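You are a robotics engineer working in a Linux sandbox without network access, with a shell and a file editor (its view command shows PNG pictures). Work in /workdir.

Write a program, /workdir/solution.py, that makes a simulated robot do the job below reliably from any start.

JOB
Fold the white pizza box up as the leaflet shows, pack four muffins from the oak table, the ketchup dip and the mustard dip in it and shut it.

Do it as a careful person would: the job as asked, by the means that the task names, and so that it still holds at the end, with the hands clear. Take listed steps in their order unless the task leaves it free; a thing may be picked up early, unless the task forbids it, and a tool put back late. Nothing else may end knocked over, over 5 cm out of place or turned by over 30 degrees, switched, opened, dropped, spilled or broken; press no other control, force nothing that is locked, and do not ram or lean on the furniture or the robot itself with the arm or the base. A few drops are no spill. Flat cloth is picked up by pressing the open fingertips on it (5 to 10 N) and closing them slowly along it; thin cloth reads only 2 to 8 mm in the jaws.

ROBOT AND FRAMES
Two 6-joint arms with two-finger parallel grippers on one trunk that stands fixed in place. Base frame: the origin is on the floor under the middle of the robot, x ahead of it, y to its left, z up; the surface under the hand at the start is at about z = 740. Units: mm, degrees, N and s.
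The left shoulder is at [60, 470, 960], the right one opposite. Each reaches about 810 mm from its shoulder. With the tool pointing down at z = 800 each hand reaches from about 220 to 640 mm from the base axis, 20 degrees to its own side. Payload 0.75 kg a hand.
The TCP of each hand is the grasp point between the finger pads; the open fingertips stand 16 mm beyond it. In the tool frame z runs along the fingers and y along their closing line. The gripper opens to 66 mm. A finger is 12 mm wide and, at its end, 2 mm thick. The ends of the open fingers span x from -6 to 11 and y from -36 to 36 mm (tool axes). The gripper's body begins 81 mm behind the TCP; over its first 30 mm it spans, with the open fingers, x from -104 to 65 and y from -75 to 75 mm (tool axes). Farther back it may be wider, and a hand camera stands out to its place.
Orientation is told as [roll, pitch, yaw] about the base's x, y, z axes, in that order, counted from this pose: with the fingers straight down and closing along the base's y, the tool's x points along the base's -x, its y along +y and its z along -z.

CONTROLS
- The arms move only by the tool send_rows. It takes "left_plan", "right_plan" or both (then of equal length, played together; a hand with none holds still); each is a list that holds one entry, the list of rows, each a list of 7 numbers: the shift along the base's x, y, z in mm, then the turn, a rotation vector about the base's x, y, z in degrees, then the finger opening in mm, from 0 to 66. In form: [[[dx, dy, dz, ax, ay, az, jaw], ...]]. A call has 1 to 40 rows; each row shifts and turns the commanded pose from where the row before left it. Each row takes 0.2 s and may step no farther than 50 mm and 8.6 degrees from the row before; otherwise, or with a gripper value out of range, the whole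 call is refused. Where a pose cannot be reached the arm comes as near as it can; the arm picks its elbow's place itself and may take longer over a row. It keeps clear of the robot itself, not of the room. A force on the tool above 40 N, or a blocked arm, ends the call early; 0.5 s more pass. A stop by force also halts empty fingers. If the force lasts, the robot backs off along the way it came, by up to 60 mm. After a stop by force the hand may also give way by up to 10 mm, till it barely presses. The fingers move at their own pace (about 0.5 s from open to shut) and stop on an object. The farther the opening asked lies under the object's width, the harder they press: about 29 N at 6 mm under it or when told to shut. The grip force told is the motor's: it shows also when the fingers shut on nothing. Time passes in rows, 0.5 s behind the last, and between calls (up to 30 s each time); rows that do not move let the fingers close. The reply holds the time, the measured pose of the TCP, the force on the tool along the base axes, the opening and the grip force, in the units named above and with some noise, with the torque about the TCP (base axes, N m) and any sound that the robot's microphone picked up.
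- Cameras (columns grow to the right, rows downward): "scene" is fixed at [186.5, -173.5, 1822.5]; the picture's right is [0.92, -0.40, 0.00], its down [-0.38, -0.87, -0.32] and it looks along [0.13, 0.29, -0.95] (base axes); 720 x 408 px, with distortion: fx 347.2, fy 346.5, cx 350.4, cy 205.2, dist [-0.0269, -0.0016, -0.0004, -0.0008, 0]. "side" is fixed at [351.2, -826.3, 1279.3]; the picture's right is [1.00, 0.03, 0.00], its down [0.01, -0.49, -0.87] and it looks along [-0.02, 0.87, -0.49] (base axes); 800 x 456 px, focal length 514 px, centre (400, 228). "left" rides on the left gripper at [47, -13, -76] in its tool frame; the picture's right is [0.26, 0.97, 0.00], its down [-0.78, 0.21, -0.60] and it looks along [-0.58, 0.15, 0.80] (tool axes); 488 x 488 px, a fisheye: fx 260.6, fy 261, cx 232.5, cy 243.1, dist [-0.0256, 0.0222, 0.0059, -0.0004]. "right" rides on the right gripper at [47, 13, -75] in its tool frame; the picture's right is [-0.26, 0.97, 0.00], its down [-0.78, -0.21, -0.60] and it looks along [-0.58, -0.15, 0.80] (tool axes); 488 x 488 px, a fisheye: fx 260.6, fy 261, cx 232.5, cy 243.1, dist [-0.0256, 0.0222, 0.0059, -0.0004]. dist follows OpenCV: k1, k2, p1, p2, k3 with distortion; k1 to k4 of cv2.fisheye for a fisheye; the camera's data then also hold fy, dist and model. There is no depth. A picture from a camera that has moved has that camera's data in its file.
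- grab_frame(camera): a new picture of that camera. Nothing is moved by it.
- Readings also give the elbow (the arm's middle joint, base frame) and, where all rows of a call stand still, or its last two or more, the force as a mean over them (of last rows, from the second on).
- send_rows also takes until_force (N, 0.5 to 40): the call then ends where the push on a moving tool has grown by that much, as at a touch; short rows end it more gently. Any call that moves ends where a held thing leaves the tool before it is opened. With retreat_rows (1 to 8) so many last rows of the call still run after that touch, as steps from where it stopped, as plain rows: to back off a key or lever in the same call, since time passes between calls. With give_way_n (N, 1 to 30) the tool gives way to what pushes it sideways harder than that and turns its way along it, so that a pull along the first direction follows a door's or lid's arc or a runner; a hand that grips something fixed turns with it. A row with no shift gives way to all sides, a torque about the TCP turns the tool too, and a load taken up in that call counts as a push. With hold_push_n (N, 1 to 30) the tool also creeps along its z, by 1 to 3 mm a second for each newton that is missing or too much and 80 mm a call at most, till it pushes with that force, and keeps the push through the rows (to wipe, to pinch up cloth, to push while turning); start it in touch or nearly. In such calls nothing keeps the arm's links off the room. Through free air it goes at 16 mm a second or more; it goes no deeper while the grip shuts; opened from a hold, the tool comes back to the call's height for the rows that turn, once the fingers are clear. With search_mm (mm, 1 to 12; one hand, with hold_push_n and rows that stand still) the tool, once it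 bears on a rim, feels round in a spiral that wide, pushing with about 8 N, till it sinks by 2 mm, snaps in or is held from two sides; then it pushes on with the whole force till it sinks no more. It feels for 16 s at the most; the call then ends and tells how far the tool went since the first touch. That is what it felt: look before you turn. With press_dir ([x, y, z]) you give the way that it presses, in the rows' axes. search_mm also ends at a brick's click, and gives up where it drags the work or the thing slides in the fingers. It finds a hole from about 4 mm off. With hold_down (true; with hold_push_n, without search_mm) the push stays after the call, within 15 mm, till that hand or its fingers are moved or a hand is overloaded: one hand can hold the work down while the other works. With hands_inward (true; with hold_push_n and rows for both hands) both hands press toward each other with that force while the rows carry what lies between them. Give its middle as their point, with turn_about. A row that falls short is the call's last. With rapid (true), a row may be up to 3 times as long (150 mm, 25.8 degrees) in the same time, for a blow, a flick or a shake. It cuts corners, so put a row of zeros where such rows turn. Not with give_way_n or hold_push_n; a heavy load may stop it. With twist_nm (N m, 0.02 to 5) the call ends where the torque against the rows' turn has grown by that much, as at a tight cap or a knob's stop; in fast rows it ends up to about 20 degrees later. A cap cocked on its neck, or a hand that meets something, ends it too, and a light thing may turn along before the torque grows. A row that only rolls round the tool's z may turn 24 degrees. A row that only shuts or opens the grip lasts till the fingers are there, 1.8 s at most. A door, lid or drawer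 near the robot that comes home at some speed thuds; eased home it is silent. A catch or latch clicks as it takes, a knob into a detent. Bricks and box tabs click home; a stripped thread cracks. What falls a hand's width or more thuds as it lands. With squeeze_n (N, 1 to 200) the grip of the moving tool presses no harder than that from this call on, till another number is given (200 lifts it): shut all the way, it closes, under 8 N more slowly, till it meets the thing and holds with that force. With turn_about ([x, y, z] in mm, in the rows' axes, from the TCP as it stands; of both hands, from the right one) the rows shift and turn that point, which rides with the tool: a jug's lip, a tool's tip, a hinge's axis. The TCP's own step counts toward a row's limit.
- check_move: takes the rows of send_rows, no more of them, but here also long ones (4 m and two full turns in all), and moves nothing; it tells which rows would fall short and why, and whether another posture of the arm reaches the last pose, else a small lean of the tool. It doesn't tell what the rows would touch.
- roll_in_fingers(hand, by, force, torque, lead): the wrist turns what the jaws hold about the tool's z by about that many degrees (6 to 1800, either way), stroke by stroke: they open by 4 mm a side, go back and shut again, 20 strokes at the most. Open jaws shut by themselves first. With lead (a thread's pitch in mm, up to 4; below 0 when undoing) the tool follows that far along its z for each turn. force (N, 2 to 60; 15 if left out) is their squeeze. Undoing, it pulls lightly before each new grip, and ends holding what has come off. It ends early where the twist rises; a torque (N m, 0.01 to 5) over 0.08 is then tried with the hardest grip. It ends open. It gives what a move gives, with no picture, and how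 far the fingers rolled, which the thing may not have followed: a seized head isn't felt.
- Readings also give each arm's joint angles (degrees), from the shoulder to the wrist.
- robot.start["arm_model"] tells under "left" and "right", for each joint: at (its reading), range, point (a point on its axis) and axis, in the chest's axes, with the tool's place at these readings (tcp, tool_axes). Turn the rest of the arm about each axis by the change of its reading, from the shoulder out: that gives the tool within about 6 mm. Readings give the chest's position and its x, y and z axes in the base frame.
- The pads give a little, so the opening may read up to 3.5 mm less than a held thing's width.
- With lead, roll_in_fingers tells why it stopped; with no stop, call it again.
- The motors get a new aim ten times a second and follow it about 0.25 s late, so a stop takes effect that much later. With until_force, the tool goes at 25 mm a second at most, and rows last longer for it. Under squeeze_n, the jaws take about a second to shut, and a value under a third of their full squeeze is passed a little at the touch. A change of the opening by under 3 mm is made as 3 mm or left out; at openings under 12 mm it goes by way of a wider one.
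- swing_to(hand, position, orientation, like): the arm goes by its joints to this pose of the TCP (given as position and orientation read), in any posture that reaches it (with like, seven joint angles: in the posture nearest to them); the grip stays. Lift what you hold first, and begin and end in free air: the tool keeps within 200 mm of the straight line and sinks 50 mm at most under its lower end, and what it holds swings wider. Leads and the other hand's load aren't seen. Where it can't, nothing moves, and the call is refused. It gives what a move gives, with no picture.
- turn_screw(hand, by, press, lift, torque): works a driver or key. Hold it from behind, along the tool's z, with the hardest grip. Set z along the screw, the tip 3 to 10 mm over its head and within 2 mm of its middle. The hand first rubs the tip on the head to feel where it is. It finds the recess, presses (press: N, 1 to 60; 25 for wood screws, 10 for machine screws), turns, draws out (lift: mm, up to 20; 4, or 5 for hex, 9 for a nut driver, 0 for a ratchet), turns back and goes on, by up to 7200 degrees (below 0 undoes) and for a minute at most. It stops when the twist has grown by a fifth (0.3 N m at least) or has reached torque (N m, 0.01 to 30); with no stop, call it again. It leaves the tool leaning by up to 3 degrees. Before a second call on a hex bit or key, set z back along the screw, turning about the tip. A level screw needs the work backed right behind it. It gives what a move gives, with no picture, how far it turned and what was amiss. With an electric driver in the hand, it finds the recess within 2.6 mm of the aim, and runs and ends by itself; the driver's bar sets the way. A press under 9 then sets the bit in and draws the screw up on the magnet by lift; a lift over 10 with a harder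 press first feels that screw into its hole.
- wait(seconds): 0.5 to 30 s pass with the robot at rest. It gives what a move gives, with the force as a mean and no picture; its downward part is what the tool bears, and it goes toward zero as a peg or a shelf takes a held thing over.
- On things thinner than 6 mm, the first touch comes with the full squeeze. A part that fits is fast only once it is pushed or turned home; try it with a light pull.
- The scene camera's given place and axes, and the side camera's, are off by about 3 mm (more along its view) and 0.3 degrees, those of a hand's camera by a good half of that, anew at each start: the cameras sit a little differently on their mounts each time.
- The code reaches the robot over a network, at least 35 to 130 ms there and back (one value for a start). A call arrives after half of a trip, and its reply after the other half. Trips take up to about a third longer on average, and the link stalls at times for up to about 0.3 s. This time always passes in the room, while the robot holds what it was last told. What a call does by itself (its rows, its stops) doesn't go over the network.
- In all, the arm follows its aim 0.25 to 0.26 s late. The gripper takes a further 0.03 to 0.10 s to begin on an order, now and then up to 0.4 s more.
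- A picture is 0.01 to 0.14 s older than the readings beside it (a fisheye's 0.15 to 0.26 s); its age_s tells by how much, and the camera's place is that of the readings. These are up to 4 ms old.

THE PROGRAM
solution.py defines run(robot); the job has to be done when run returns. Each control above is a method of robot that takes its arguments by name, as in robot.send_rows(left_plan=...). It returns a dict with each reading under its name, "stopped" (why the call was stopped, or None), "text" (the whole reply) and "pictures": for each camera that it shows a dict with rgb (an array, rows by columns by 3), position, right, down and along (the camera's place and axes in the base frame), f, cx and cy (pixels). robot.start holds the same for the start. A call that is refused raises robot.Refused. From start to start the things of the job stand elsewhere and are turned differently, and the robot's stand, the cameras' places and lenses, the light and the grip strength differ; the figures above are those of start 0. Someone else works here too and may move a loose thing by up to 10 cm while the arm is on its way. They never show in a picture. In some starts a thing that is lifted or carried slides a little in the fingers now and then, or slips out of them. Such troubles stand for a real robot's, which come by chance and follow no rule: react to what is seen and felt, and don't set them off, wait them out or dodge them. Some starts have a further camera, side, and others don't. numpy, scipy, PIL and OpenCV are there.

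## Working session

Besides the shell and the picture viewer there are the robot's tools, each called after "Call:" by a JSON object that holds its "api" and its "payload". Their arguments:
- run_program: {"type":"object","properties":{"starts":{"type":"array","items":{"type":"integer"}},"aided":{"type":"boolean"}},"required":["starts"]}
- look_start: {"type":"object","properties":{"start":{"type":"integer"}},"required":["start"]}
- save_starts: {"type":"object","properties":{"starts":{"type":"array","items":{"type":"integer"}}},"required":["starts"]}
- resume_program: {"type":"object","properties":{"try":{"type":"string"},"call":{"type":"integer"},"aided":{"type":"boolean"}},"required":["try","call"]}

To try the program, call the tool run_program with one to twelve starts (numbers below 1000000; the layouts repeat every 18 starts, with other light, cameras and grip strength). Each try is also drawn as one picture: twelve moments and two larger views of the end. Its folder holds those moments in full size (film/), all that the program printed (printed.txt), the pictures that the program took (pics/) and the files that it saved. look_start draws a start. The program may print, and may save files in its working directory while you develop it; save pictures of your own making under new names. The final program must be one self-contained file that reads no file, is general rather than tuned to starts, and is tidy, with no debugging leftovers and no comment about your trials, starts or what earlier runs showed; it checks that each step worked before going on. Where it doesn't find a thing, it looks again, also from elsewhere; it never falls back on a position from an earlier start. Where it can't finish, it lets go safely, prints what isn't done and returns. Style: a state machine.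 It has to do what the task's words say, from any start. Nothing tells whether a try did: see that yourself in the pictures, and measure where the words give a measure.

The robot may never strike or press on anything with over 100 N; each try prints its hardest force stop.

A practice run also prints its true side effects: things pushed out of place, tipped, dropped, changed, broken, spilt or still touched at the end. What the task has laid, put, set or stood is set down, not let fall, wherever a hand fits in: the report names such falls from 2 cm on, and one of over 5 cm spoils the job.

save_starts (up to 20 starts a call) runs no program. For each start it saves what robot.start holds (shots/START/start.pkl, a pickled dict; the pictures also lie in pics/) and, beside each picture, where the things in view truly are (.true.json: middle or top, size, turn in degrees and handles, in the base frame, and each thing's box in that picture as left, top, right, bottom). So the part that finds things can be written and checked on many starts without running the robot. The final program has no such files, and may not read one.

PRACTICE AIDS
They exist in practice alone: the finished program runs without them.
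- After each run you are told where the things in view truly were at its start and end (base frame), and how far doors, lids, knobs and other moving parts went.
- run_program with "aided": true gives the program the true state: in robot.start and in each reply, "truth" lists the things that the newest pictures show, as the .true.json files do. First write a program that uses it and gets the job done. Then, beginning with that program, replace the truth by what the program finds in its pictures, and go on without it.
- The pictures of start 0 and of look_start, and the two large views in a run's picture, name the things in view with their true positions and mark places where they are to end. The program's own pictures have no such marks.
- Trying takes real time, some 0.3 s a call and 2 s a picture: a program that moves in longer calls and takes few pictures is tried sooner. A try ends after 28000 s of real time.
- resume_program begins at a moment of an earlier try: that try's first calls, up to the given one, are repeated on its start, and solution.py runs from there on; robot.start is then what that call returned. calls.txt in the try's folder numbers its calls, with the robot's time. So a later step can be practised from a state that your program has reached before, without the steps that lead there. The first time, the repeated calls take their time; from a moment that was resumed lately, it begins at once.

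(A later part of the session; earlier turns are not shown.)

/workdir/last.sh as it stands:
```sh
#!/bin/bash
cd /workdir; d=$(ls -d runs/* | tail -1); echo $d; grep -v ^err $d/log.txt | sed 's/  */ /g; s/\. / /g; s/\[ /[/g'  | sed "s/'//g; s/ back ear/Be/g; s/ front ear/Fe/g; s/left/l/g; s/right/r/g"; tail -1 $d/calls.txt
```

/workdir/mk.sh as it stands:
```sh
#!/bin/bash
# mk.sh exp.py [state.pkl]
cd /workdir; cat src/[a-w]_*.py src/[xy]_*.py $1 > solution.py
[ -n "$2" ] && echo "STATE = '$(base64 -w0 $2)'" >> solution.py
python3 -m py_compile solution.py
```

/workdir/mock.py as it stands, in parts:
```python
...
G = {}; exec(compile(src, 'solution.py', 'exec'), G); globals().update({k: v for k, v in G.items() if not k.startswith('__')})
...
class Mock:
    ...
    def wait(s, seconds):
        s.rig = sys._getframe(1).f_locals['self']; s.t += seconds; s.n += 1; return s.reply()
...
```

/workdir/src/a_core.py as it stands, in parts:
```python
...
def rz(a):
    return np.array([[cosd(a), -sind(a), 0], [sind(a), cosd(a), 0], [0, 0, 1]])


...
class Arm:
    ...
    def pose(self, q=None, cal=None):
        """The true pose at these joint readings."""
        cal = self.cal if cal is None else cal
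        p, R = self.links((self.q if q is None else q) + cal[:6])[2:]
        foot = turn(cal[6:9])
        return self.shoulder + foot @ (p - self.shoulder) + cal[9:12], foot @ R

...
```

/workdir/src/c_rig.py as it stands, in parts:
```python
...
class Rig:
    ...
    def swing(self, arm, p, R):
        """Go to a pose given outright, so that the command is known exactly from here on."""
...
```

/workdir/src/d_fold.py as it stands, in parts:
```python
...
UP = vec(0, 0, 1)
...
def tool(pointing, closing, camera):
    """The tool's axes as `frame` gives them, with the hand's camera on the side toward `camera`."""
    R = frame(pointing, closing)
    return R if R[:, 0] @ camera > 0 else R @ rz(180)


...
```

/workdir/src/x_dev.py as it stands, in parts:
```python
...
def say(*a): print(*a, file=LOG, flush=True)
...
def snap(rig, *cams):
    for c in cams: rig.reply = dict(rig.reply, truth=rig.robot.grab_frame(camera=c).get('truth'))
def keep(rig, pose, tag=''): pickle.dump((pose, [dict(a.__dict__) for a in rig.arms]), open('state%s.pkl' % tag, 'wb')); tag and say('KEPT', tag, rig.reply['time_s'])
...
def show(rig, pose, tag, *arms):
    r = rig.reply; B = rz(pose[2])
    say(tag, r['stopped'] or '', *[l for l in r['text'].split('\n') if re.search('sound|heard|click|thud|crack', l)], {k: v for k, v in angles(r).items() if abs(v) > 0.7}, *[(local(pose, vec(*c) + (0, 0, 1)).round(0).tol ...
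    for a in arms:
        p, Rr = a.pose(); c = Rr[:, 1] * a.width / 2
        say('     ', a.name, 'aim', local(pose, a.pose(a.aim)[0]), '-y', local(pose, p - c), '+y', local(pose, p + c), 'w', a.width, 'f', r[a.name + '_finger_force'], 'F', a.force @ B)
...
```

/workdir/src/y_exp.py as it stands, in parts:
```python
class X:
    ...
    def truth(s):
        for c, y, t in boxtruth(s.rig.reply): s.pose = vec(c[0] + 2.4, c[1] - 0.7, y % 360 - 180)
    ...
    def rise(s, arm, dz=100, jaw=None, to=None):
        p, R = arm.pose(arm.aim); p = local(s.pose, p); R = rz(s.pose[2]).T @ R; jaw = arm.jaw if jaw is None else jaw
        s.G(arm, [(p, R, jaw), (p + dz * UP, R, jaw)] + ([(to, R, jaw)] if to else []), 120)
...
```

```bash
cd /workdir && cat src/b_blank.py src/x_dev.py src/y_exp.py; cat exp.py
```

```text
# --------------------------------------------------------------- the blank

# Box frame: origin in the middle of the bottom's upper face, y toward the front
# wall, z up. The outline runs along the +x half from the front to the lid's flap.
OUTLINE = [(0, 215.9), (33, 215.9), (33, 218.9), (67, 218.9), (67, 215.9), (86.1, 215.9), (88.9, 160.3),
           (88.9, 153.6), (96, 153.6), (136.7, 153.6), (146.8, 133.4), (146.8, 93.6), (148.8, 93.6),
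           (148.8, -93.6), (146.8, -93.6), (146.8, -133.4), (136.7, -153.6), (98, -153.6), (93, -157),
           (98, -162.6), (106, -168), (118, -182), (136, -213.6), (136, -310.8), (88, -329.7), (87, -337),
           (82.2, -337), (70.6, -384.8), (0, -384.8)]
SLITS = [((94, 150), (94, 96)), ((93.5, -96), (93.5, -150)), ((33, 90.4), (67, 90.4))]


def edge_samples(segments, step=4.0):
    """Points along both mirror images of the segments, with the outward normals."""
    points, normals = [], []
    for a, b in np.array(segments, float):
        length = np.linalg.norm(b - a)
        d = (b - a) / length
        for t in np.linspace(2.5, length - 2.5, int(length / step)) if length > 8 else ():
            for s in (1, -1):
                points.append((s * (a + d * t)[0], (a + d * t)[1], 0))
                normals.append((-s * d[1], d[0], 0))
    return np.array(points), np.array(normals)


RIM_P, RIM_N = edge_samples(list(zip(OUTLINE, OUTLINE[1:])))
SLIT_P, SLIT_N = edge_samples(SLITS)
BLANK_P, BLANK_N = np.r_[RIM_P, SLIT_P], np.r_[RIM_N, SLIT_N]
BLANK_SLIT = np.arange(len(BLANK_P)) >= len(RIM_P)


def place(pose, P):
    """Box-frame points in the base frame; pose is (x, y, heading)."""
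    return np.asarray(P, float) @ rz(pose[2]).T + vec(pose[0], pose[1], FLOOR)


def paleness(rgb):
    return (rgb[..., 2] + 4) / (rgb[..., 0] + 4)


def find_edges(view, P, N, slit, reach):
    """Search along each point's normal for the card's edge, or for a dark slit.

    Returns which points found one, where in the picture, and the normals there.
    """
    uv = view.project(P)
    along = view.project(P + np.cross(N, (0, 0, 1))) - uv
    normal = unit(along[:, ::-1] * (1, -1) + 1e-9)
    normal *= np.sign(((view.project(P + N) - uv) * normal).sum(1))[:, None]
    s = np.arange(-reach - 5, reach + 5.01, 0.5)
    rgb, clear = view.sample(uv[:, None] + s[:, None] * normal[:, None])
    blue, pale = rgb[..., 2], paleness(rgb)
    wide = gaussian_filter1d(blue, 2.0, axis=1)

    def at(a, shift):
        return a[:, 10 + shift:len(s) - 10 + shift]

    step = at(blue, -2) - at(blue, 2)
    is_step = at(clear, -6) & at(clear, 6) & (at(pale, -6) > at(pale, 6) + 0.14) & (at(pale, -6) > 0.6)
    dip = np.minimum(at(blue, -10), at(blue, 10)) - at(wide, 0)
    is_dip = at(clear, -10) & at(clear, 10) & (at(pale, -10) > 0.66) & (at(pale, 10) > 0.66)
    slit = slit[:, None]
    score = np.where(slit, dip * is_dip, step * is_step) / (at(blue, -6) + 20)
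    peak = np.where(slit, -at(wide, 0), step)
    best, rows = score.argmax(1), np.arange(len(P))
    found = (score[rows, best] > 0.1) & (best > 0) & (best < score.shape[1] - 1)
    best = np.clip(best, 1, score.shape[1] - 2)
    y0, y1, y2 = (peak[rows, best + k] for k in (-1, 0, 1))
    fine = np.clip(0.5 * (y0 - y2) / np.minimum(y0 - 2 * y1 + y2, -1e-3), -1, 1)
    return found, uv + (s[10 + best] + 0.5 * fine)[:, None] * normal, normal


def robust_step(residual, x, sigma, prior, prior_sigma, rounds=3):
    """Gauss-Newton rounds on pixel residuals with a Cauchy loss and a Gaussian prior."""
    W = np.diag(1 / np.asarray(prior_sigma, float) ** 2)
    for _ in range(rounds):
        e = residual(x)
        J = np.stack([(residual(x + d * 0.01) - e) / 0.01 for d in np.eye(len(x))], 1)
        w = 1 / (sigma ** 2 + e ** 2)
        x = x - np.linalg.solve(J.T @ (w[:, None] * J) + W, J.T @ (w * e) + W @ (x - prior))
    return x


def search_blank(view):
    """Match the flat blank's shape over the whole table. Returns its pose and the match's share."""
    cell = 6.0
    xs, ys = np.arange(-200, 1000, cell), np.arange(-800, 800, cell)
    rgb, seen = view.plan(xs, ys, FLOOR)
    pale, light = paleness(rgb), rgb.max(-1)
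    ahead = seen & (xs[:, None] > 220) & (xs[:, None] < 620) & (np.abs(ys) < 450)
    wood = ahead & (pale < np.percentile(pale[ahead], 40))
    card = np.clip((pale - np.median(pale[wood]) - 0.2) / 0.12, -1, 1)
    card *= seen & (light > 0.7 * np.median(light[wood]))
    shape = np.array(OUTLINE + [(-x, y) for x, y in OUTLINE[::-1]])
    best = (-1.0, None)
    for heading in np.arange(-180, 180, 3.0):
        mask = np.zeros((111, 111), np.uint8)
        corners = (shape + (0, 84)) @ rz(heading)[:2, :2].T / cell + 55
        cv2.fillPoly(mask, [corners[:, ::-1].round().astype(np.int32)], 1)
        ring = cv2.dilate(mask, np.ones((7, 7), np.uint8)) - mask
        edge = mask - cv2.erode(mask, np.ones((7, 7), np.uint8))
        template = (mask / mask.sum() + edge / edge.sum() - ring / ring.sum()).astype(np.float32) / 3
        score = cv2.matchTemplate(card.astype(np.float32), template, cv2.TM_CCORR)
        _, top, _, (j, i) = cv2.minMaxLoc(score)
        if top > best[0]:
            best = (top, vec(*(vec(xs[i + 55], ys[j + 55]) + rz(heading)[:2, :2] @ (0, 84)), heading))
    return best[1], best[0]


def fit_flat(views, pose, use=None, reaches=(8, 5, 3, 2), spread=(30, 30, 10)):
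    """Refine the box's pose on the edges of its parts that lie flat. Returns it and the points that fit."""
    use = np.ones(len(BLANK_P), bool) if use is None else use
    P, N, slit = BLANK_P[use], BLANK_N[use], BLANK_SLIT[use]
    guess = pose
    for reach in reaches:
        hits = [find_edges(v, place(pose, P), N @ rz(pose[2]).T, slit, reach) for v in views]

        def residual(x):
            return np.concatenate([((v.project(place(x, P[ok])) - uv[ok]) * n[ok]).sum(1)
                                   for v, (ok, uv, n) in zip(views, hits)])

        pose = robust_step(residual, pose, max(0.4, reach / 5), guess, spread)
    return pose, int((np.abs(residual(pose)) < 1).sum())


# ------------------------------------------------------------- calibration

FINGER_EDGE = np.array([(-12.7, 2.7, -20), (-0.2, -0.7, 14.4), (9.6, -0.4, 15.0), (15.9, 17.0, -20)]) - TIP


def fit_mount(views):
    """How far the hand's camera sits off its given place, from the outline of the fingertips."""
    arm, shift = views[0].arm, np.zeros(3)
    P, T = [], []
    for side in (1, -1):
        corners = (FINGER_EDGE + (0, views[0].width / 2, 0)) * (1, side, 1)
        for k, ts in enumerate((np.linspace(0.08, 0.92, 12), np.linspace(0.2, 0.8, 6), np.linspace(0.08, 0.92, 12))):
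            P += [corners[k] + (corners[k + 1] - corners[k]) * t for t in ts]
            T += [(corners[k + 1] - corners[k]) * side] * len(ts)
    P, T = np.array(P), np.array(T)
    light = np.mean([v.rgb.max(2) for v in views], 0)

    def pixels(points, x):
        return views[0].project(points, arm.mount_R, arm.mount_p + x)

    for reach in (14, 8, 4, 2):
        uv = pixels(P, shift)
        normal = unit((pixels(P + 0.01 * T, shift) - uv)[:, ::-1] * (1, -1))
        normal *= np.sign((pixels(P[14] * (1, 0, 1), shift) - uv[14]) @ normal[14])
        s = np.arange(-reach - 1, reach + 1.01, 0.25)
        line = uv[:, None] + s[:, None] * normal[:, None]
        profile = map_coordinates(light, [line[..., 1], line[..., 0]], order=1)
        rise = profile[:, 8:] - profile[:, :-8]
        edge, ok = uv + s[4 + rise.argmax(1)][:, None] * normal, rise.max(1) > 15
        shift = robust_step(lambda x: ((pixels(P, x) - edge) * normal).sum(1) * ok,
                            shift, max(0.4, reach / 5), np.zeros(3), [2.0] * 3)
    return shift


def fit_camera(view, pose):
    """Move one hand camera's pose till the blank's edges fit. Returns the points that do."""
    P, N = place(pose, BLANK_P), BLANK_N @ rz(pose[2]).T
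    R0, p0, x = view.R, view.p, np.zeros(6)
    for reach in (30, 20, 12, 8, 5, 3):
        ok, uv, n = find_edges(view, P, N, BLANK_SLIT, reach)

        def residual(y):
            return ((view.project(P[ok], turn(y[:3]) @ R0, p0 + y[3:]) - uv[ok]) * n[ok]).sum(1)

        x = robust_step(residual, x, max(0.5, reach / 5), np.zeros(6), [2.5] * 3 + [8] * 3)
        view.R, view.p = turn(x[:3]) @ R0, p0 + x[3:]
    return int((np.abs(residual(x)) < 1).sum())


def calibrate(arms, views, pose):
    """Fit both arms' errors and the blank's pose to the hands' pictures of the flat blank.

    The views start from their own best camera poses. Returns the pose and each view's share of fitting points.
    """
    mounts = [fit_mount([v for v in views if v.arm is arm]) for arm in arms]
    prior = np.concatenate([np.r_[np.zeros(15), m] for m in mounts] + [pose])
    sigma = np.concatenate([np.r_[CAL_SIGMA[:15], [0.3] * 3] for _ in arms] + [vec(8, 8, 1)])
    x = np.concatenate([np.r_[arm.cal[:15], m] for arm, m in zip(arms, mounts)] + [pose])
    for reach, noise in ((3, 8.0), (6, 2.0), (4, 1.0), (3, 0.6), (2, 0.6)):
        hits = [find_edges(v, place(x[-3:], BLANK_P), BLANK_N @ rz(x[-1]).T, BLANK_SLIT, reach) for v in views]

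        def residuals(y):
            cal = {arm: y[18 * k:18 * k + 18] for k, arm in enumerate(arms)}
            return [((v.project(place(y[-3:], BLANK_P[ok]), *v.arm.camera(v.q, cal[v.arm])) - uv[ok]) * n[ok]).sum(1)
                    for v, (ok, uv, n) in zip(views, hits)]

        x = robust_step(lambda y: np.concatenate(residuals(y)), x, noise, prior, sigma / 3)
        for k, arm in enumerate(arms):
            arm.cal = x[18 * k:18 * k + 18]
        for v in views:
            v.place()
    return x[-3:], [float(np.mean(np.abs(e) < 1.5)) if len(e) else 0.0 for e in residuals(x)]


# ---- development helpers
import pickle
np.set_printoptions(precision=1, suppress=True, linewidth=200)
LOG = open('log.txt', 'w')
def say(*a): print(*a, file=LOG, flush=True)
def angles(reply):
    return {t['name'][16:]: t['now'] for t in reply.get('truth') or [] if 'now' in t and t['name'].startswith('white pizza')}
def boxtruth(reply):
    return [(t['centre'], t['yaw'], t['tilt']) for t in reply.get('truth') or [] if t['name'] == 'white pizza box']
def local(pose, p): return rz(pose[2]).T @ (p - vec(pose[0], pose[1], FLOOR))
def rep(rig, pose, tag, *arms):
    r = rig.reply
    say(tag, 't', r['time_s'], r['stopped'] or '', [l for l in r['text'].split('\n') if 'sound' in l or 'heard' in l] or '', {k: v for k, v in angles(r).items() if abs(v) > 0.5}, boxtruth(r))
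    for a in arms: say('    ', a.name, 'aim', local(pose, a.pose(a.aim)[0]), 'at', local(pose, a.pose()[0]), 'w', a.width, 'F', a.force @ rz(pose[2]))
def snap(rig, *cams):
    for c in cams: rig.reply = dict(rig.reply, truth=rig.robot.grab_frame(camera=c).get('truth'))
def keep(rig, pose, tag=''): pickle.dump((pose, [dict(a.__dict__) for a in rig.arms]), open('state%s.pkl' % tag, 'wb')); tag and say('KEPT', tag, rig.reply['time_s'])
def restore(robot):
    import base64
    pose, ds = pickle.loads(base64.b64decode(STATE))
    rig = Rig.__new__(Rig); rig.robot = robot; rig.scene_pose = None
    rig.left, rig.right = rig.arms = [Arm.__new__(Arm) for d in ds]
    for a, d in zip(rig.arms, ds): a.strain = np.zeros(6); a.push = np.zeros(3); a.__dict__.update(d)
    rig.wait(0.5)
    return rig, pose
def setup(robot):
    rig = Rig(robot); L, R = rig.arms
    park = {a: (vec(300, -430 * a.sign, 930), DOWN, 66) for a in rig.arms}
    for a in rig.arms: rig.swing(a, *park[a][:2])
    v = rig.look(); pose = fit_flat([v], search_blank(v)[0])[0]
    views = []
    for a in rig.arms:
        y0 = 60 if a is L else -110
        for (x, y, z, dh, tilt, roll) in ((0, 0, 110, 0, 10, 0), (50, 30, 70, 30, 35, 40), (-50, 0, 80, -25, 35, -40), (-30, -30, 110, 10, 15, -85), (20, 0, 80, -10, 40, 0), (30, 20, 100, 0, 15, 85)):
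            p = place(pose, (x, y0 - y * a.sign, z)); hd = atand(*(p - a.shoulder)[[1, 0]])
            for extra in (0, 10, 20, 30):
                Rr = frame(leaning(hd + dh * a.sign, tilt + extra), rz(hd) @ (0, 1, 0)) @ rz(roll * a.sign)
                if a.joints(p, Rr) is not None: break
            else: continue
            rig.move({a: [(p, Rr, 66)] * 3}, speed=150); views.append(rig.look(a)); say('err', a.pose()[0] - a.pose(a.aim)[0], a.q - a.aim); fit_camera(views[-1], pose)
        rig.move({a: [park[a]]}, speed=200)
    pose, q = calibrate(rig.arms, views, pose); say('pose', pose, np.array(q)); say(L.cal, R.cal)
    return rig, pose
REC = []
_note = Rig.note
def _rec(self, reply):
    _note(self, reply)
    REC.append((reply['time_s'], [(a.cmd, a.q.copy(), np.r_[a.force, reply[a.name + '_ft_torque']]) for a in self.arms]))
Rig.note = _rec
def show(rig, pose, tag, *arms):
    r = rig.reply; B = rz(pose[2])
    say(tag, r['stopped'] or '', *[l for l in r['text'].split('\n') if re.search('sound|heard|click|thud|crack', l)], {k: v for k, v in angles(r).items() if abs(v) > 0.7}, *[(local(pose, vec(*c) + (0, 0, 1)).round(0).tolist(), round((y - pose[2]) % 360 - 180), t) for c, y, t in boxtruth(r)])
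    for a in arms:
        p, Rr = a.pose(); c = Rr[:, 1] * a.width / 2
        say('     ', a.name, 'aim', local(pose, a.pose(a.aim)[0]), '-y', local(pose, p - c), '+y', local(pose, p + c), 'w', a.width, 'f', r[a.name + '_finger_force'], 'F', a.force @ B)
def go(rig, pose, paths, speed=100, **o):
    B = rz(pose[2])
    return rig.move({a: [(place(pose, k[0]), B @ k[1], k[2], B @ (k[3] if len(k) > 3 else np.zeros(3))) for k in ks] for a, ks in paths.items()}, speed, **o)
_note2 = Rig.note
def _odd(self, reply):
    _note2(self, reply)
    for l in reply['text'].split('\n'):
        if l and not re.match('time_s|left_|right_|chest|stopped|.*joints allow', l): say('   >>', l[:200])
Rig.note = _odd
class X:
    def __init__(s, robot):
        s.rig, s.pose = restore(robot); s.L, s.R = s.rig.arms; s.up = {}
    def G(s, arm, keys, speed=100, tag=None, **o):
        r = go(s.rig, s.pose, {arm: keys}, speed, **o)
        if tag or r: show(s.rig, s.pose, tag, arm)
    def truth(s):
        for c, y, t in boxtruth(s.rig.reply): s.pose = vec(c[0] + 2.4, c[1] - 0.7, y % 360 - 180)
    def refit(s, *arms, use=None):
        if not s.rig.robot.__class__.__name__ == 'Mock':
            s.pose, n = fit_flat([s.rig.look(a) for a in arms], s.pose, use); say('fit', s.pose, n, boxtruth(s.rig.reply))
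    def hold(s, arm, x, y, lean=27, f=25, jaw=50, high=90, cam=1):
        T = tool(vec(0, arm.sign * sind(lean), -cosd(lean)), (1, 0, 0), (0, -arm.sign * cam, 0)); z = 1.2 + 5.5 * sind(lean)
        s.G(arm, [((x, y, high), T, jaw), ((x, y, z + 6), T, jaw)], 150); s.G(arm, [((x, y, z), T, jaw), ((x, y, z), T, jaw, (0, 0, -f))], 20)
        s.up[arm] = [((x, y, z), T, jaw), ((x, y, high), T, jaw)]
    def release(s, arm, to=None):
        s.G(arm, s.up[arm] + ([(to, *s.up[arm][0][1:])] if to else []), 120)
    def lift(s, arm, c, F=19, top=35, log=False, high=85, gap=7, press=28):
        d = c.depth; other = s.L if arm is s.R else s.R; h = s.up[other][0]
        def both(keys, speed, tag):
            go(s.rig, s.pose, {arm: keys, other: [(*h, -0.45 * k[3] * (1, 1, 0) - press * UP) for k in keys]}, speed)
            if tag: show(s.rig, s.pose, tag, arm, *([other] if log else []))
        s.G(arm, [c.pad(d + gap, high, 5, 50), c.pad(d + gap, 4, 5, 50)], 150)
        s.G(arm, [c.pad(d + gap, -3, 5, 50), c.pad(d + gap, -3, 5, 50, 0, -4)], 15)
        both([c.pad(d, -3, 5, 50, 3, -4), c.pad(d, -3, 5, 50, F, -5)], 15, log and 'in')
        both([c.pad(d * cosd(a), d * sind(a) - 3, 5, 50, F * cosd(a) + 3 * sind(a), min(a - 3, 3) * cosd(a) - F * sind(a)) for a in (1, 2, 4, 6, 8, 10, 12, 15, 18, 21, *range(25, top + 1, 5))], 30, 'lifted')
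        both([c.pad(d * cosd(top), d * sind(top) - 8, 5, 50, 3), c.pad(d + 8, d * sind(top) - 12, 5, 50)], 40, log and 'free')
    def over(s, arm, c, top, tilt, force=3):
        s.G(arm, [c.pad(c.depth + 8, -1, tilt, 60)], 60)
        s.G(arm, [c.at(a, tilt, np.interp(a, (80, 100), (60, 30)), force) for a in range(10, top + 1, 5)] + [c.at(top, tilt, 30, 7)], 50, 'over'); s.rig.wait(20); show(s.rig, s.pose, 'held')
        s.G(arm, [c.at(a, tilt, 30, 0) for a in range(top, 90, -10)] + [c.pad(22, 50, tilt, 50), c.pad(30, 90, tilt, 50)], 80, 'free')
    def ear(s, arm, sx, sy, top, back, lean=(0, 0), r=43, z=35):
        def key(e, jaw, z=z, off=0):
            u = vec(-sx * sind(e), sy * cosd(e), 0); n = vec(sx * cosd(e), sy * sind(e), 0)
            d = vec(*lean, -1); d = d - (d @ n) * n
            return (vec(sx * 91.5, sy * 93.3, z) + r * u + off * n, tool(d, n, sx * u), jaw)
        s.G(arm, [key(0, 60, 95, 10), key(0, 60, z, 10)], 120)
        s.G(arm, [key(0, 20, z, 2), key(0, 6), key(0, 0), key(0, 0), key(0, 0)], 50)
        s.G(arm, [key(e, 0) for e in range(10, 91, 10)], 80)
        s.G(arm, [key(e, 0) for e in (*range(100, top, 10), top, top)], 80); s.rig.wait(20); show(s.rig, s.pose, 'held')
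        s.G(arm, [key(e, 0) for e in (*range(top, back, -10), back)] + [key(back, 15), key(back, 30), key(back, 30, 95)], 80, 'free')
    def chain(s, arm, sy, y, z, tilt, jaw, fy=0, fz=0, x=0, cam=-1):
        out = vec(0, sy, 0); n = out * cosd(tilt) - UP * sind(tilt)
        T = tool(-out * sind(tilt) - UP * cosd(tilt), n, (cam, 0, 0))
        return (vec(x, sy * y, z + 1) - n * jaw / 2, T, jaw, fz * UP - fy * out)
    def pin(s, arm, x, y, lean=35, f=20, high=100):
        T = tool(vec(0, arm.sign * sind(lean), -cosd(lean)), (0, 1, 0), (-1, 0, 0)); z = 2
        s.G(arm, [((x, y, high), T, 0), ((x, y, z + 6), T, 0)], 150); s.G(arm, [((x, y, z), T, 0), ((x, y, z), T, 0, (0, 0, -f))], 20)
        s.up[arm] = [((x, y, z), T, 0), ((x, y, high), T, 0)]
    def rise(s, arm, dz=100, jaw=None, to=None):
        p, R = arm.pose(arm.aim); p = local(s.pose, p); R = rz(s.pose[2]).T @ R; jaw = arm.jaw if jaw is None else jaw
        s.G(arm, [(p, R, jaw), (p + dz * UP, R, jaw)] + ([(to, R, jaw)] if to else []), 120)
    def front(x):
        L, R = x.L, x.R
        c = lambda *a, **k: x.chain(L, 1, *a, **k)
        x.G(L, [c(223, 4, 5, 60)], 100)
        x.G(L, [c(223, -3, 5, 60), c(223, -3, 5, 60, 0, -4)], 15)
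        F = 10; d = 119.3
        x.G(L, [c(216, -3, 5, 60, 3, -4), c(216, -3, 5, 60, F, -5)], 15)
        x.G(L, [c(96.6 + d * cosd(a), d * sind(a) - 3, 5, 60, F, min(2 * a - 3, 1) - F * sind(a)) for a in (0.5, 1, 2, 3, 5, 7, 9, 12, 15, 18)], 30, 'lifted')
        x.G(L, [c(205, 38, 20, 66, 4), c(195, 40, 35, 66, 2), c(180, 40, 40, 66, 1), c(160, 40, 40, 66, 1), c(140, 42, 35, 66, 1), c(120, 45, 25, 66, 2), c(105, 45, 12, 66, 3), c(98, 45, 5, 66, 3)], 40, 'up')
    def roll(x):
        L, R = x.L, x.R
        c = lambda *a, **k: x.chain(L, 1, *a, **k)
        def ci(y, z, tilt, jaw, **k): return c(y + jaw * cosd(tilt), z - jaw * sind(tilt), tilt, jaw, **k)
        x.G(L, [c(130, 45, 25, 66), c(180, 55, 30, 66), ci(200, 85, 30, 55), ci(200, 72, 28, 55)], 80)
        x.G(L, [ci(160, 80, 28, 55, fy=1), ci(125, 92, 28, 55, fy=1), ci(99, 98, 28, 55, fy=2)], 50)
        arc = lambda b, jaw=55: ci(94 - 42 * sind(b) + 3 * cosd(b), 58 + 42 * cosd(b) + 2 * sind(b), 28, jaw, fy=3 * cosd(b), fz=-5 * sind(b))
        x.G(L, [arc(b) for b in (15, 30, 45, 60, 72)], 40)
        x.G(L, [ci(60, 66, 28, 46, fz=-5), ci(60, 58, 25, 44, fz=-5), ci(60, 48, 20, 42, fz=-5)], 15)
        x.G(L, [ci(61, 36, 12, 39, fz=-5), ci(61, 20, 3, 38, fz=-3), ci(61, 3, 0, 38, fz=-1)], 15, 'down')
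        x.G(L, [ci(70, 3, 0, 28), ci(80, 3, 0, 16), ci(88.5, 3, 0, 6), ci(93, 3, 0, 0), ci(93, 3, 0, 0)], 10, 'pinch')
def run(robot):
    x = X(robot); L, R = x.L, x.R; x.truth()
    c = lambda *a, **k: x.chain(L, 1, *a, **k)
    def m(z, jaw, fz=0): return c(93 + jaw / 2, z, 0, jaw, fz=fz)
    x.roll()
    x.G(L, [m(3, 0)] * 5, 10, 'light', squeeze_n=6)
    x.G(L, [m(0, 0, -6)] * 2, 10, 'drag')
    x.G(L, [m(3, 0)] * 2, 10, 'back')
    x.G(L, [m(3, 20), m(3, 20)], 10, 'open', squeeze_n=200)
    x.rise(L, 85, 24)
    T = tool(-UP, (1, 0, 0), (0, 1, 0))
    x.G(L, [((0, 92, 90), T, 60), ((0, 92, 64), T, 60)], 100, 'above')
    for f in (0, 5, 15):
        x.G(L, [((0, 92, 58), T, 60, (0, 0, -f))], 10, 'press %d' % f)
    x.G(L, [((0, 92, 58), T, 60), ((0, 92, 100), T, 60)], 50, 'free'); snap(x.rig, 'left', 'side')
    keep(x.rig, x.pose)
```

```bash
cd /workdir && ls runs | tail -5; ls tmp | tail -40; ls runs/050_start4 runs/050_start4/pics; cat runs/050_start4/log.txt; cat mock.py clr.py
```

```text
047_start4
048_start4
049_start4
050_start4
051_start4
a.png
avg.png
b.png
c1.py
d.png
fits.pkl
m.png
mock
s0_left.png
s0_right.png
s0_scene.png
s0_side.png
scenes0.png
scenes1.png
runs/050_start4:
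calls.txt
film
film.png
log.txt
pics
printed.txt
solution.py
state.pkl

runs/050_start4/pics:
163_side.json
163_side.png
   >> left joints allow a turn about the tool's z of: [210.0, -130.0]
   >> left joints allow a turn about the tool's z of: [210.0, -130.0]
pinch  {'front wall': 90.0, 'inner wall': 109.7, 'wall top': 70.4, 'left front ear': 89.6, 'left back ear': 88.8, 'right front ear': 89.6, 'right back ear': 89.7} ([-2.0, 1.0, -1.0], 0, 0)
      left aim [-0.  92.8 13. ] -y [ 0.9 89.9 11. ] +y [ 0.9 97.9 11. ] w 8.0 f 33.5 F [ 2.  -2.8  8. ]
   >> left joints allow a turn about the tool's z of: [210.0, -130.0]
down  {'front wall': 90.0, 'inner wall': 109.6, 'wall top': 70.6, 'left front ear': 89.6, 'left back ear': 88.8, 'right front ear': 89.6, 'right back ear': 89.7} ([-2.0, 1.0, -1.0], 0, 0)
      left aim [-0.  92.8  9. ] -y [ 1.  89.9 11. ] +y [ 0.9 97.9 11. ] w 8.0 f 33.1 F [ 3.4 -3.2 20.2]
   >> left joints allow a turn about the tool's z of: [210.0, -130.0]
down  {'front wall': 90.0, 'inner wall': 106.0, 'wall top': 74.2, 'left front ear': 89.6, 'left back ear': 88.8, 'right front ear': 89.6, 'right back ear': 89.7} ([-2.0, 1.0, -1.0], 0, 0)
      left aim [ 0.  92.8  4. ] -y [ 1.  89.9 10.3] +y [ 1.  98.3 10.3] w 8.4 f 33.4 F [ 2.5 -3.1 36.2]
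   >> left joints allow a turn about the tool's z of: [210.0, -130.0]
ease  {'inner wall': 100.9, 'front wall': 89.6, 'wall top': 78.2, 'left front ear': 89.6, 'left back ear': 88.7, 'right front ear': 89.6, 'right back ear': 89.7} ([-2.0, 1.0, -1.0], 0, 0)
      left aim [ 0.  92.8  4. ] -y [ 3.3 86.2  9. ] +y [ 3.3 98.4  9. ] w 12.2 f 1.0 F [-2.7  3.9 -1.5]
   >> left joints allow a turn about the tool's z of: [210.0, -130.0]
open  {'inner wall': 100.9, 'front wall': 89.6, 'wall top': 78.2, 'left front ear': 89.6, 'left back ear': 88.7, 'right front ear': 89.6, 'right back ear': 89.7} ([-2.0, 1.0, -1.0], 0, 0)
      left aim [ 0.  92.8  4. ] -y [ 5.5 80.7 11. ] +y [  5.3 100.8  10.8] w 20.1 f 0.1 F [ 0.3  0.7 -3.2]
"""Dry run: python3 mock.py  (runs solution.py against ideal kinematics, reports clearances)."""
import sys, pickle, base64, os, numpy as np
from scipy.spatial import cKDTree
from scipy.spatial.transform import Rotation
os.makedirs('tmp/mock', exist_ok=True); src = open('solution.py').read(); os.chdir('tmp/mock')
G = {}; exec(compile(src, 'solution.py', 'exec'), G); globals().update({k: v for k, v in G.items() if not k.startswith('__')})
def boxpts(lo, hi, d=8):
    g = np.stack(np.meshgrid(*[np.linspace(a, b, int((b - a) / d) + 2) for a, b in zip(lo, hi)]), -1).reshape(-1, 3)
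    return g[((g == lo) | (g == hi)).any(1)]
def hand(width, sign):
    P = [boxpts((-33, -76, -108), (35, 76, -78)), boxpts((40, 13 * sign - 18, -100), (66, 13 * sign + 18, -72)), boxpts((-108, -23, -145), (-30, 23, -100)), boxpts((-30, -30, -230), (30, 30, -108))]
    P = [p - TIP for p in P]
    for s in (1, -1):
        for part in finger_parts(width, s):
            a, b = np.triu_indices(len(part), 1); t = np.linspace(0, 1, 12)[:, None, None]
            P.append((part[a] * t + part[b] * (1 - t)).reshape(-1, 3))
    return np.concatenate(P)
class Mock:
    class Refused(Exception): pass
    def __init__(s):
        s.pose0, ds = pickle.loads(base64.b64decode(G['STATE']))[:2]
        s.arms = {}
        for d in ds:
            a = Arm.__new__(Arm); a.__dict__.update(d); s.arms[a.name] = a
        s.t = 0; s.n = 0; s.rig = None; s.worst = {}
    def reply(s):
        r = dict(time_s=s.t, stopped=None, text='', truth=[], pictures={})
        for a in s.rig.arms:
            p, R = a.links(a.aim)[2:]
            r.update({a.name + '_position': p - R @ TIP, a.name + '_orientation': Rotation.from_matrix(R @ DOWN).as_euler('xyz', degrees=True), a.name + '_joint angles': np.insert(a.aim, 2, 0), a.name + '_width': a.jaw, a.name + '_force': np.zeros(3), a.name + '_ft_torque': np.zeros(3), a.name + '_finger_force': 0})
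        return r
    def send_rows(s, **k): s.t += 0.5 + 0.2 * len([v for n, v in k.items() if n.endswith('plan')][0][0]); s.n += 1; return s.reply()
    def swing_to(s, **k): s.t += 3; s.n += 1; return s.reply()
    def wait(s, seconds):
        s.rig = sys._getframe(1).f_locals['self']; s.t += seconds; s.n += 1; return s.reply()
    def grab_frame(s, camera): return dict(truth=[])
M = Mock()
_play = Rig.play
def play(rig, aims, **o):
    worst = dict(hands=999, table=999, platform=999); j5 = []
    for k in range(len(next(iter(aims.values())))):
        C = []
        for a in rig.arms:
            q, jaw = aims[a][k][:2] if a in aims else (a.aim, a.jaw)
            p, R = a.pose(q); e, w = a.links(q)[:2]
            H = hand(jaw, a.sign); P = H @ R.T + p; C.append(P); j5.append(q[4])
            worst['table'] = min(worst['table'], P[H[:, 2] < -20, 2].min() - 740)
            worst['platform'] = min(worst['platform'], np.hypot(np.maximum(P[:, 0] - 145, 0), np.maximum(P[:, 2] - 830, 0)).min())
        worst['hands'] = min(worst['hands'], cKDTree(C[0]).query(C[1])[0].min())
    bad = {k: round(v, 1) for k, v in worst.items() if v < dict(hands=25, table=5, platform=15)[k]}
    if min(j5) < 12 or max(j5) > 116: bad['j5'] = (round(min(j5)), round(max(j5)))
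    if bad: print('call', M.n, 'line', [f.f_lineno for f in (sys._getframe(i) for i in range(2, len(__import__('inspect').stack()) - 1))], bad)
    return _play(rig, aims, **o)
Rig.play = play
G['run'](M); print('ok', M.n, 'calls', round(M.t), 's')
"""Clearance helpers: exec after the sources."""
import pickle, sys, glob, os
src = ''.join(open(f).read() for f in sorted(glob.glob('/workdir/src/[a-w]_*.py')))
exec(src)
from scipy.spatial import cKDTree
m = open('/workdir/mock.py').read(); exec(m[m.index('def boxpts'):m.index('class Mock')])
np.set_printoptions(precision=1, suppress=True, linewidth=200)
def ideal():
    out = []
    for d in pickle.load(open('/workdir/runs/037_start4/state.pkl', 'rb'))[1]:
        a = Arm.__new__(Arm); a.__dict__.update(d); a.cal = np.zeros(18); out.append(a)
    return out
def cloud(angles, skip=()):
    out = []
    for n, (_, _, _, poly) in PANELS.items():
        if n in skip: continue
        poly = np.array(poly, np.float32); lo, hi = poly.min(0), poly.max(0)
        g = np.stack(np.meshgrid(*[np.linspace(a, b, int((b - a) / 4) + 2) for a, b in zip(lo, hi)]), -1).reshape(-1, 2)
        g = g[[cv2.pointPolygonTest(poly, (float(x), float(y)), True) > -0.5 for x, y in g]]
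        out.append(folded(n, angles, np.c_[g, np.full(len(g), -1.5)]))
    return np.concatenate(out)
def hp(arm, key): return hand(key[2], arm.sign) @ key[1].T + key[0]
def gap(A, B): return round(float(cKDTree(A).query(B)[0].min()), 1)
def q_of(arm, key, pose): 
    return arm.joints(place(pose, key[0]), rz(pose[2]) @ key[1])
def chain(sy, y, z, tilt, jaw, x=0, cam=-1):
    out = vec(0, sy, 0); n = out * cosd(tilt) - UP * sind(tilt)
    return (vec(x, sy * y, z + 1) - n * jaw / 2, tool(-out * sind(tilt) - UP * cosd(tilt), n, (cam, 0, 0)), jaw)
L, R = ideal()
```

View /workdir/start0/pics/000_scene.png

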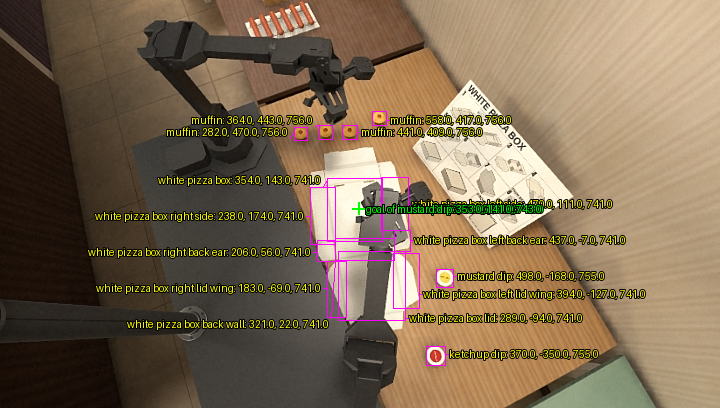

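```bash
cd /workdir && tail -12 runs/050_start4/calls.txt; cat runs/051_start4/log.txt; tail -3 runs/051_start4/calls.txt; ls pics | head; ls start0 start0/pics
```

```text
120 428.7 s send_rows
121 429.7 s send_rows
122 432.7 s send_rows
123 432.9 s grab_frame
124 433.0 s grab_frame
125 434.1 s wait
126 439.5 s send_rows
127 441.3 s send_rows
128 442.5 s send_rows
129 443.8 s send_rows
130 445.7 s send_rows
131 446.9 s send_rows
down  {'inner wall': 50.5, 'front wall': 89.6, 'wall top': 97.1, 'left front ear': 90.0, 'left back ear': 88.8, 'right front ear': 90.6, 'right back ear': 89.7} ([-3.0, 1.0, -1.0], 0, 0)
      left aim [ 0. 80.  4.] -y [ 2.2 59.4  6.1] +y [ 2.3 98.2  5.9] w 38.8 f 2.0 F [-5.7  7.6  4.6]
pinch  {'front wall': 90.0, 'inner wall': 109.9, 'wall top': 70.2, 'left front ear': 89.6, 'left back ear': 88.8, 'right front ear': 89.6, 'right back ear': 89.7} ([-3.0, -0.0, -1.0], 0, 0)
      left aim [-0. 93.  4.] -y [ 2.9 89.3  5.1] +y [ 2.9 97.7  5.1] w 8.4 f 17.9 F [10.2 -8.3 -5.5]
light  {'front wall': 90.0, 'inner wall': 109.8, 'wall top': 70.2, 'left front ear': 89.6, 'left back ear': 88.8, 'right front ear': 89.6, 'right back ear': 89.7} ([-3.0, -0.0, -1.0], 0, 0)
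      left aim [-0. 93.  4.] -y [ 2.8 89.3  5.1] +y [ 2.8 97.7  5.1] w 8.4 f 18.5 F [ 9.4 -7.2 -6.3]
drag  {'front wall': 89.9, 'inner wall': 109.2, 'wall top': 70.9, 'left front ear': 89.6, 'left back ear': 88.8, 'right front ear': 89.6, 'right back ear': 89.7} ([-3.0, -0.0, -1.0], 0, 0)
      left aim [ 0. 93.  1.] -y [ 2.8 89.2  5. ] +y [ 2.8 97.6  5. ] w 8.4 f 18.2 F [-0.1  0.7 14.2]
back  {'front wall': 89.9, 'inner wall': 108.8, 'wall top': 71.3, 'left front ear': 89.6, 'left back ear': 88.8, 'right front ear': 89.6, 'right back ear': 89.7} ([-3.0, -0.0, -1.0], 0, 0)
      left aim [-0. 93.  4.] -y [ 2.7 89.3  5. ] +y [ 2.7 97.7  5. ] w 8.4 f 18.4 F [ 7.4 -5.9 -8.8]
open  {'front wall': 89.8, 'inner wall': 108.9, 'wall top': 69.5, 'left front ear': 89.6, 'left back ear': 88.8, 'right front ear': 89.6, 'right back ear': 89.7} ([-3.0, -0.0, -1.0], 0, 0)
      left aim [-0. 93.  4.] -y [ 1.5 83.4  5.4] +y [  1.5 103.9   5.4] w 20.5 f 0.1 F [ 1.4 -1.1 -4.9]
above  {'wall top': 69.5, 'inner wall': 108.7, 'front wall': 89.8, 'left back ear': 88.8, 'right back ear': 89.7, 'left front ear': 89.6, 'right front ear': 89.6} ([-3.0, -0.0, -1.0], 0, 0)
      left aim [ 0. 92. 64.] -y [-31.   92.1  65.4] +y [29.4 91.9 65.5] w 60.4 f 0.1 F [ 0.9 -0.9  3.3]
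press 0  {'wall top': 69.6, 'inner wall': 108.6, 'front wall': 89.9, 'left back ear': 88.8, 'right back ear': 89.7, 'right front ear': 89.6, 'left front ear': 89.6} ([-3.0, -0.0, -1.0], 0, 0)
      left aim [ 0. 92. 58.] -y [-31.   92.1  60.3] +y [29.4 91.7 60.4] w 60.4 f 0.1 F [ 1.8 -1.5 10.7]
press 5  {'wall top': 69.7, 'inner wall': 108.5, 'front wall': 89.8, 'left back ear': 88.8, 'right back ear': 89.7, 'right front ear': 89.6, 'left front ear': 89.6} ([-3.0, -0.0, -1.0], 0, 0)
      left aim [ 0. 92. 58.] -y [-30.9  92.2  60.2] +y [29.5 91.8 60.4] w 60.4 f 0.1 F [ 0.6  0.2 14.2]
press 15  {'wall top': 69.8, 'inner wall': 108.4, 'front wall': 89.8, 'left back ear': 88.8, 'right back ear': 89.7, 'right front ear': 89.6, 'left front ear': 89.6} ([-3.0, -0.0, -1.0], 0, 0)
      left aim [ 0. 92. 58.] -y [-30.9  92.3  60.1] +y [29.5 91.9 60.3] w 60.4 f 0.0 F [ 3.1 -3.2 23.2]
free  {'left back ear': 88.8, 'wall top': 69.6, 'right back ear': 89.7, 'inner wall': 108.5, 'front wall': 89.8, 'left front ear': 89.6, 'right front ear': 89.6} ([-3.0, -0.0, -1.0], 0, 0)
      left aim [  0.  92. 100.] -y [-29.5  91.6 101.3] +y [ 30.9  91.2 101.5] w 60.4 f 0.0 F [-0.1 -1.1 -4.8]
120 433.6 s send_rows
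121 433.8 s grab_frame
122 433.9 s grab_frame
start0:
pics

start0/pics:
000_left.json
000_left.png
000_right.json
000_right.png
000_scene.json
000_scene.png
000_side.json
000_side.png
```

View /workdir/runs/050_start4/pics/163_side.png

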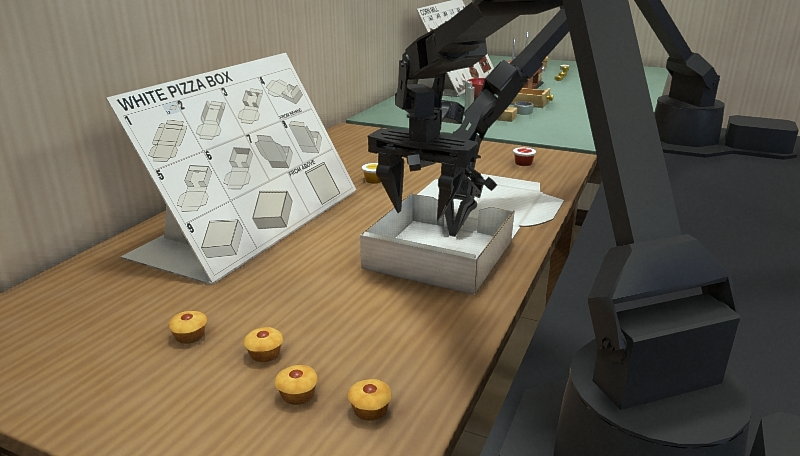

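```bash
cd /workdir && cat > exp.py <<'EOF'
def run(robot):
    x = X(robot); L, R = x.L, x.R; x.truth()
    say([k for k in x.rig.reply])
    x.rise(L, 85, 24)
    T = tool(-UP, (1, 0, 0), (0, 1, 0)); B = rz(x.pose[2])
    p, Rr = L.pose(L.aim); x.rig.swing(L, p, Rr)
    x.G(L, [((0, 91, 95), T, 60), ((0, 91, 64), T, 60)], 100, 'above')
    for f in (0, 5, 10, 15, 22, 30):
        x.G(L, [((0, 91, 58), T, 60, (0, 0, -f))], 10, 'press %d' % f)
    x.rig.wait(15); show(x.rig, x.pose, 'held', L)
    x.G(L, [((0, 91, 58), T, 60), ((0, 91, 100), T, 60)], 50, 'free'); snap(x.rig, 'left', 'side')
    keep(x.rig, x.pose)
EOF
./mk.sh exp.py runs/050_start4/state.pkl && python3 mock.py
```

```text
ok 12 calls 33 s
```

Call:
{"api": "resume_program", "payload": {"try": "050_start4", "call": 131, "aided": true}}

```text
start 4: the program ran to its end; ended at 480 s after 14 calls; force stops 0; side effects: sale box is still touched; picture: runs/052_start4/film.png
truly, at the start (base frame, mm): white pizza box middle [400.0, 115.0, 741.0], turned 175.0 degrees; muffin middle [606.0, 378.0, 756.0], turned 129.0 degrees; white pizza box inside top [400.0, 113.0, 743.0], turned 175.0 degrees; muffin middle [495.0, 370.0, 756.0], turned 60.0 degrees; muffin middle [330.0, 407.0, 756.0], turned -29.0 degrees; muffin middle [416.0, 418.0, 756.0], turned 14.0 degrees; ketchup dip middle [380.0, -469.0, 755.0], turned 65.0 degrees; mustard dip middle [643.0, -231.0, 755.0], turned -150.0 degrees; white pizza box inner wall middle [417.0, 303.0, 741.0], turned to -0.0 degrees (shut 90.0, open 0.0); white pizza box wall top middle [414.0, 271.0, 741.0], turned to -0.0 degrees (shut 90.0, open 0.0); white pizza box front wall middle [411.0, 240.0, 741.0], turned to -0.0 degrees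 (shut 90.0, open 0.0); white pizza box right front ear middle [291.0, 247.0, 741.0], turned to -0.0 degrees (shut 90.0, open 0.0); white pizza box right back ear middle [270.0, 3.0, 741.0], turned to 0.0 degrees (shut 90.0, open 0.0); white pizza box right lid wing middle [270.0, -124.0, 741.0], turned to 0.0 degrees (shut 90.0, open 0.0); white pizza box left front ear middle [530.0, 227.0, 741.0], turned to -0.0 degrees (shut 90.0, open 0.0); white pizza box back wall middle [389.0, -10.0, 741.0], turned to -0.0 degrees (shut 90.0, open 0.0)
truly, at the end (base frame, mm): white pizza box middle [393.0, 30.0, 741.0], turned 179.0 degrees; muffin middle [606.0, 378.0, 756.0], turned 129.0 degrees; white pizza box inside top [393.0, 28.0, 743.0], turned 179.0 degrees; muffin middle [495.0, 370.0, 756.0], turned 60.0 degrees; muffin middle [330.0, 407.0, 756.0], turned -29.0 degrees; muffin middle [416.0, 418.0, 756.0], turned 14.0 degrees; ketchup dip middle [380.0, -469.0, 755.0], turned 65.0 degrees; mustard dip middle [643.0, -231.0, 755.0], turned -150.0 degrees; white pizza box back wall middle [390.0, -95.0, 742.0], turned to 0.2 degrees (shut 90.0, open 0.0); white pizza box left back ear middle [453.0, -65.0, 770.0], turned to 88.7 degrees (shut 90.0, open 0.0); white pizza box wall top middle [394.0, 123.0, 798.0], turned to 91.2 degrees (shut 90.0, open 0.0); white pizza box right back ear middle [329.0, -62.0, 770.0], turned to 89.6 degrees (shut 90.0, open 0.0); white pizza box inner wall middle [394.0, 120.0, 770.0], turned to 88.1 degrees (shut 90.0, open 0.0); white pizza box front wall middle [394.0, 127.0, 770.0], turned to 89.5 degrees (shut 90.0, open 0.0); white pizza box right front ear middle [332.0, 124.0, 770.0], turned to 89.6 degrees (shut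 90.0, open 0.0); white pizza box left front ear middle [457.0, 122.0, 770.0], turned to 89.6 degrees (shut 90.0, open 0.0)
truly, parts that move: white pizza box inner wall turns from 90 (shut) to 0 (open) degrees: -0 at the start, -0 to 109.7 on the way, 88.1 at the end; white pizza box wall top turns from 90 (shut) to 0 (open) degrees: -0 at the start, -0 to 91.2 on the way, 91.2 at the end; white pizza box front wall turns from 90 (shut) to 0 (open) degrees: -0 at the start, -0 to 90.4 on the way, 89.5 at the end; white pizza box right front ear turns from 90 (shut) to 0 (open) degrees: -0 at the start, -0 to 90.7 on the way, 89.6 at the end; white pizza box right back ear turns from 90 (shut) to 0 (open) degrees: 0 at the start, 0 to 89.7 on the way, 89.6 at the end; white pizza box right lid wing turns from 90 (shut) to 0 (open) degrees: 0 at the start, 0 to 0 on the way, 0 at the end; white pizza box left front ear turns from 90 (shut) to 0 (open) degrees: -0 at the start, -0 to 90 on the way, 89.6 at the end; white pizza box back wall turns from 90 (shut) to 0 (open) degrees: -0 at the start, -0 to 0.2 on the way, 0.2 at the end
```

```bash
cd /workdir && ./last.sh
```

```text
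runs/052_start4
[stopped, text, time_s, l_position, l_orientation, l_force, l_mean force, l_ft_torque, l_width, l_finger_force, l_joint angles, l_elbow, r_position, r_orientation, r_force, r_mean force, r_ft_torque, r_width, r_finger_force, r_joint angles, r_elbow, chest position, chest axes, truth, pictures]
above {wall top: 78.2, inner wall: 100.9, front wall: 89.6, lBe: 88.7, rBe: 89.7, rFe: 89.6, lFe: 89.6} ([-2.0, 1.0, -1.0], 0, 0)
 l aim [0 91 64.] -y [-31.1 92.6 64.2] +y [28.6 92.6 64 ] w 59.7 f 0.1 F [0.8 -1.1 2.9]
 >> heard: click, click
press 0 heard: click, click {wall top: 80.4, inner wall: 98.8, front wall: 89.7, lBe: 88.7, rBe: 89.7, rFe: 89.7, lFe: 89.6} ([-2.0, 1.0, -1.0], 0, 0)
 l aim [-0 91 58.] -y [-30.9 92.2 59.3] +y [28.4 92.2 59 ] w 59.3 f 0.1 F [-3.6 2.9 7.2]
press 5 {wall top: 80.6, inner wall: 98.6, front wall: 90.4, lBe: 88.7, rBe: 89.7, rFe: 90.7, lFe: 90.0} ([-2.0, 1.0, -1.0], 0, 0)
 l aim [-0 91 58.] -y [-31 91.4 59.1] +y [28.3 91.3 59 ] w 59.3 f 0.1 F [0 -0.7 13.8]
press 10 {wall top: 82.4, inner wall: 96.9, front wall: 90.4, lBe: 88.7, rBe: 89.7, rFe: 90.7, lFe: 90.0} ([-2.0, 1.0, -1.0], 0, 0)
 l aim [-0 91 58.] -y [-30.9 91.4 58.9] +y [28.4 91.3 58.8] w 59.3 f 0.2 F [2.7 -3.2 17.5]
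press 15 {wall top: 89.0, inner wall: 90.3, front wall: 90.3, lBe: 88.7, rBe: 89.7, rFe: 90.3, lFe: 89.8} ([-2.0, 1.0, -1.0], 0, 0)
 l aim [-0 91 58.] -y [-30.8 91.5 57.8] +y [28.5 91.4 57.8] w 59.3 f 0.0 F [4.3 -4.9 21.5]
press 22 {wall top: 89.8, inner wall: 89.4, front wall: 90.0, lBe: 88.7, rBe: 89.7, rFe: 89.8, lFe: 89.6} ([-2.0, 1.0, -1.0], 0, 0)
 l aim [-0 91 58.] -y [-30.8 91.8 57.8] +y [28.5 91.7 57.8] w 59.3 f 0.1 F [-1.1 1.7 27.8]
press 30 {wall top: 90.6, inner wall: 88.7, front wall: 89.8, lBe: 88.7, rBe: 89.7, rFe: 89.6, lFe: 89.6} ([-2.0, 1.0, -1.0], 0, 0)
 l aim [-0 91 58.] -y [-30.8 92 57.6] +y [28.5 91.8 57.7] w 59.3 f 0.1 F [4.5 -3.2 37 ]
held {wall top: 91.2, inner wall: 88.1, front wall: 89.5, lBe: 88.7, rBe: 89.7, rFe: 89.6, lFe: 89.6} ([-2.0, 1.0, -1.0], 0, 0)
 l aim [-0 91 58.] -y [-31.4 92.5 57.7] +y [27.9 92.3 57.8] w 59.3 f 0.2 F [5 -3.6 35.8]
free {lBe: 88.7, wall top: 91.2, rBe: 89.6, inner wall: 88.1, front wall: 89.5, rFe: 89.6, lFe: 89.6} ([-2.0, 1.0, -1.0], 0, 0)
 l aim [-0 91 100.] -y [-30 90 100.8] +y [29.7 89.9 101.2] w 59.7 f 0.0 F [0.4 -1.5 -5 ]
145 480.1 s grab_frame
```

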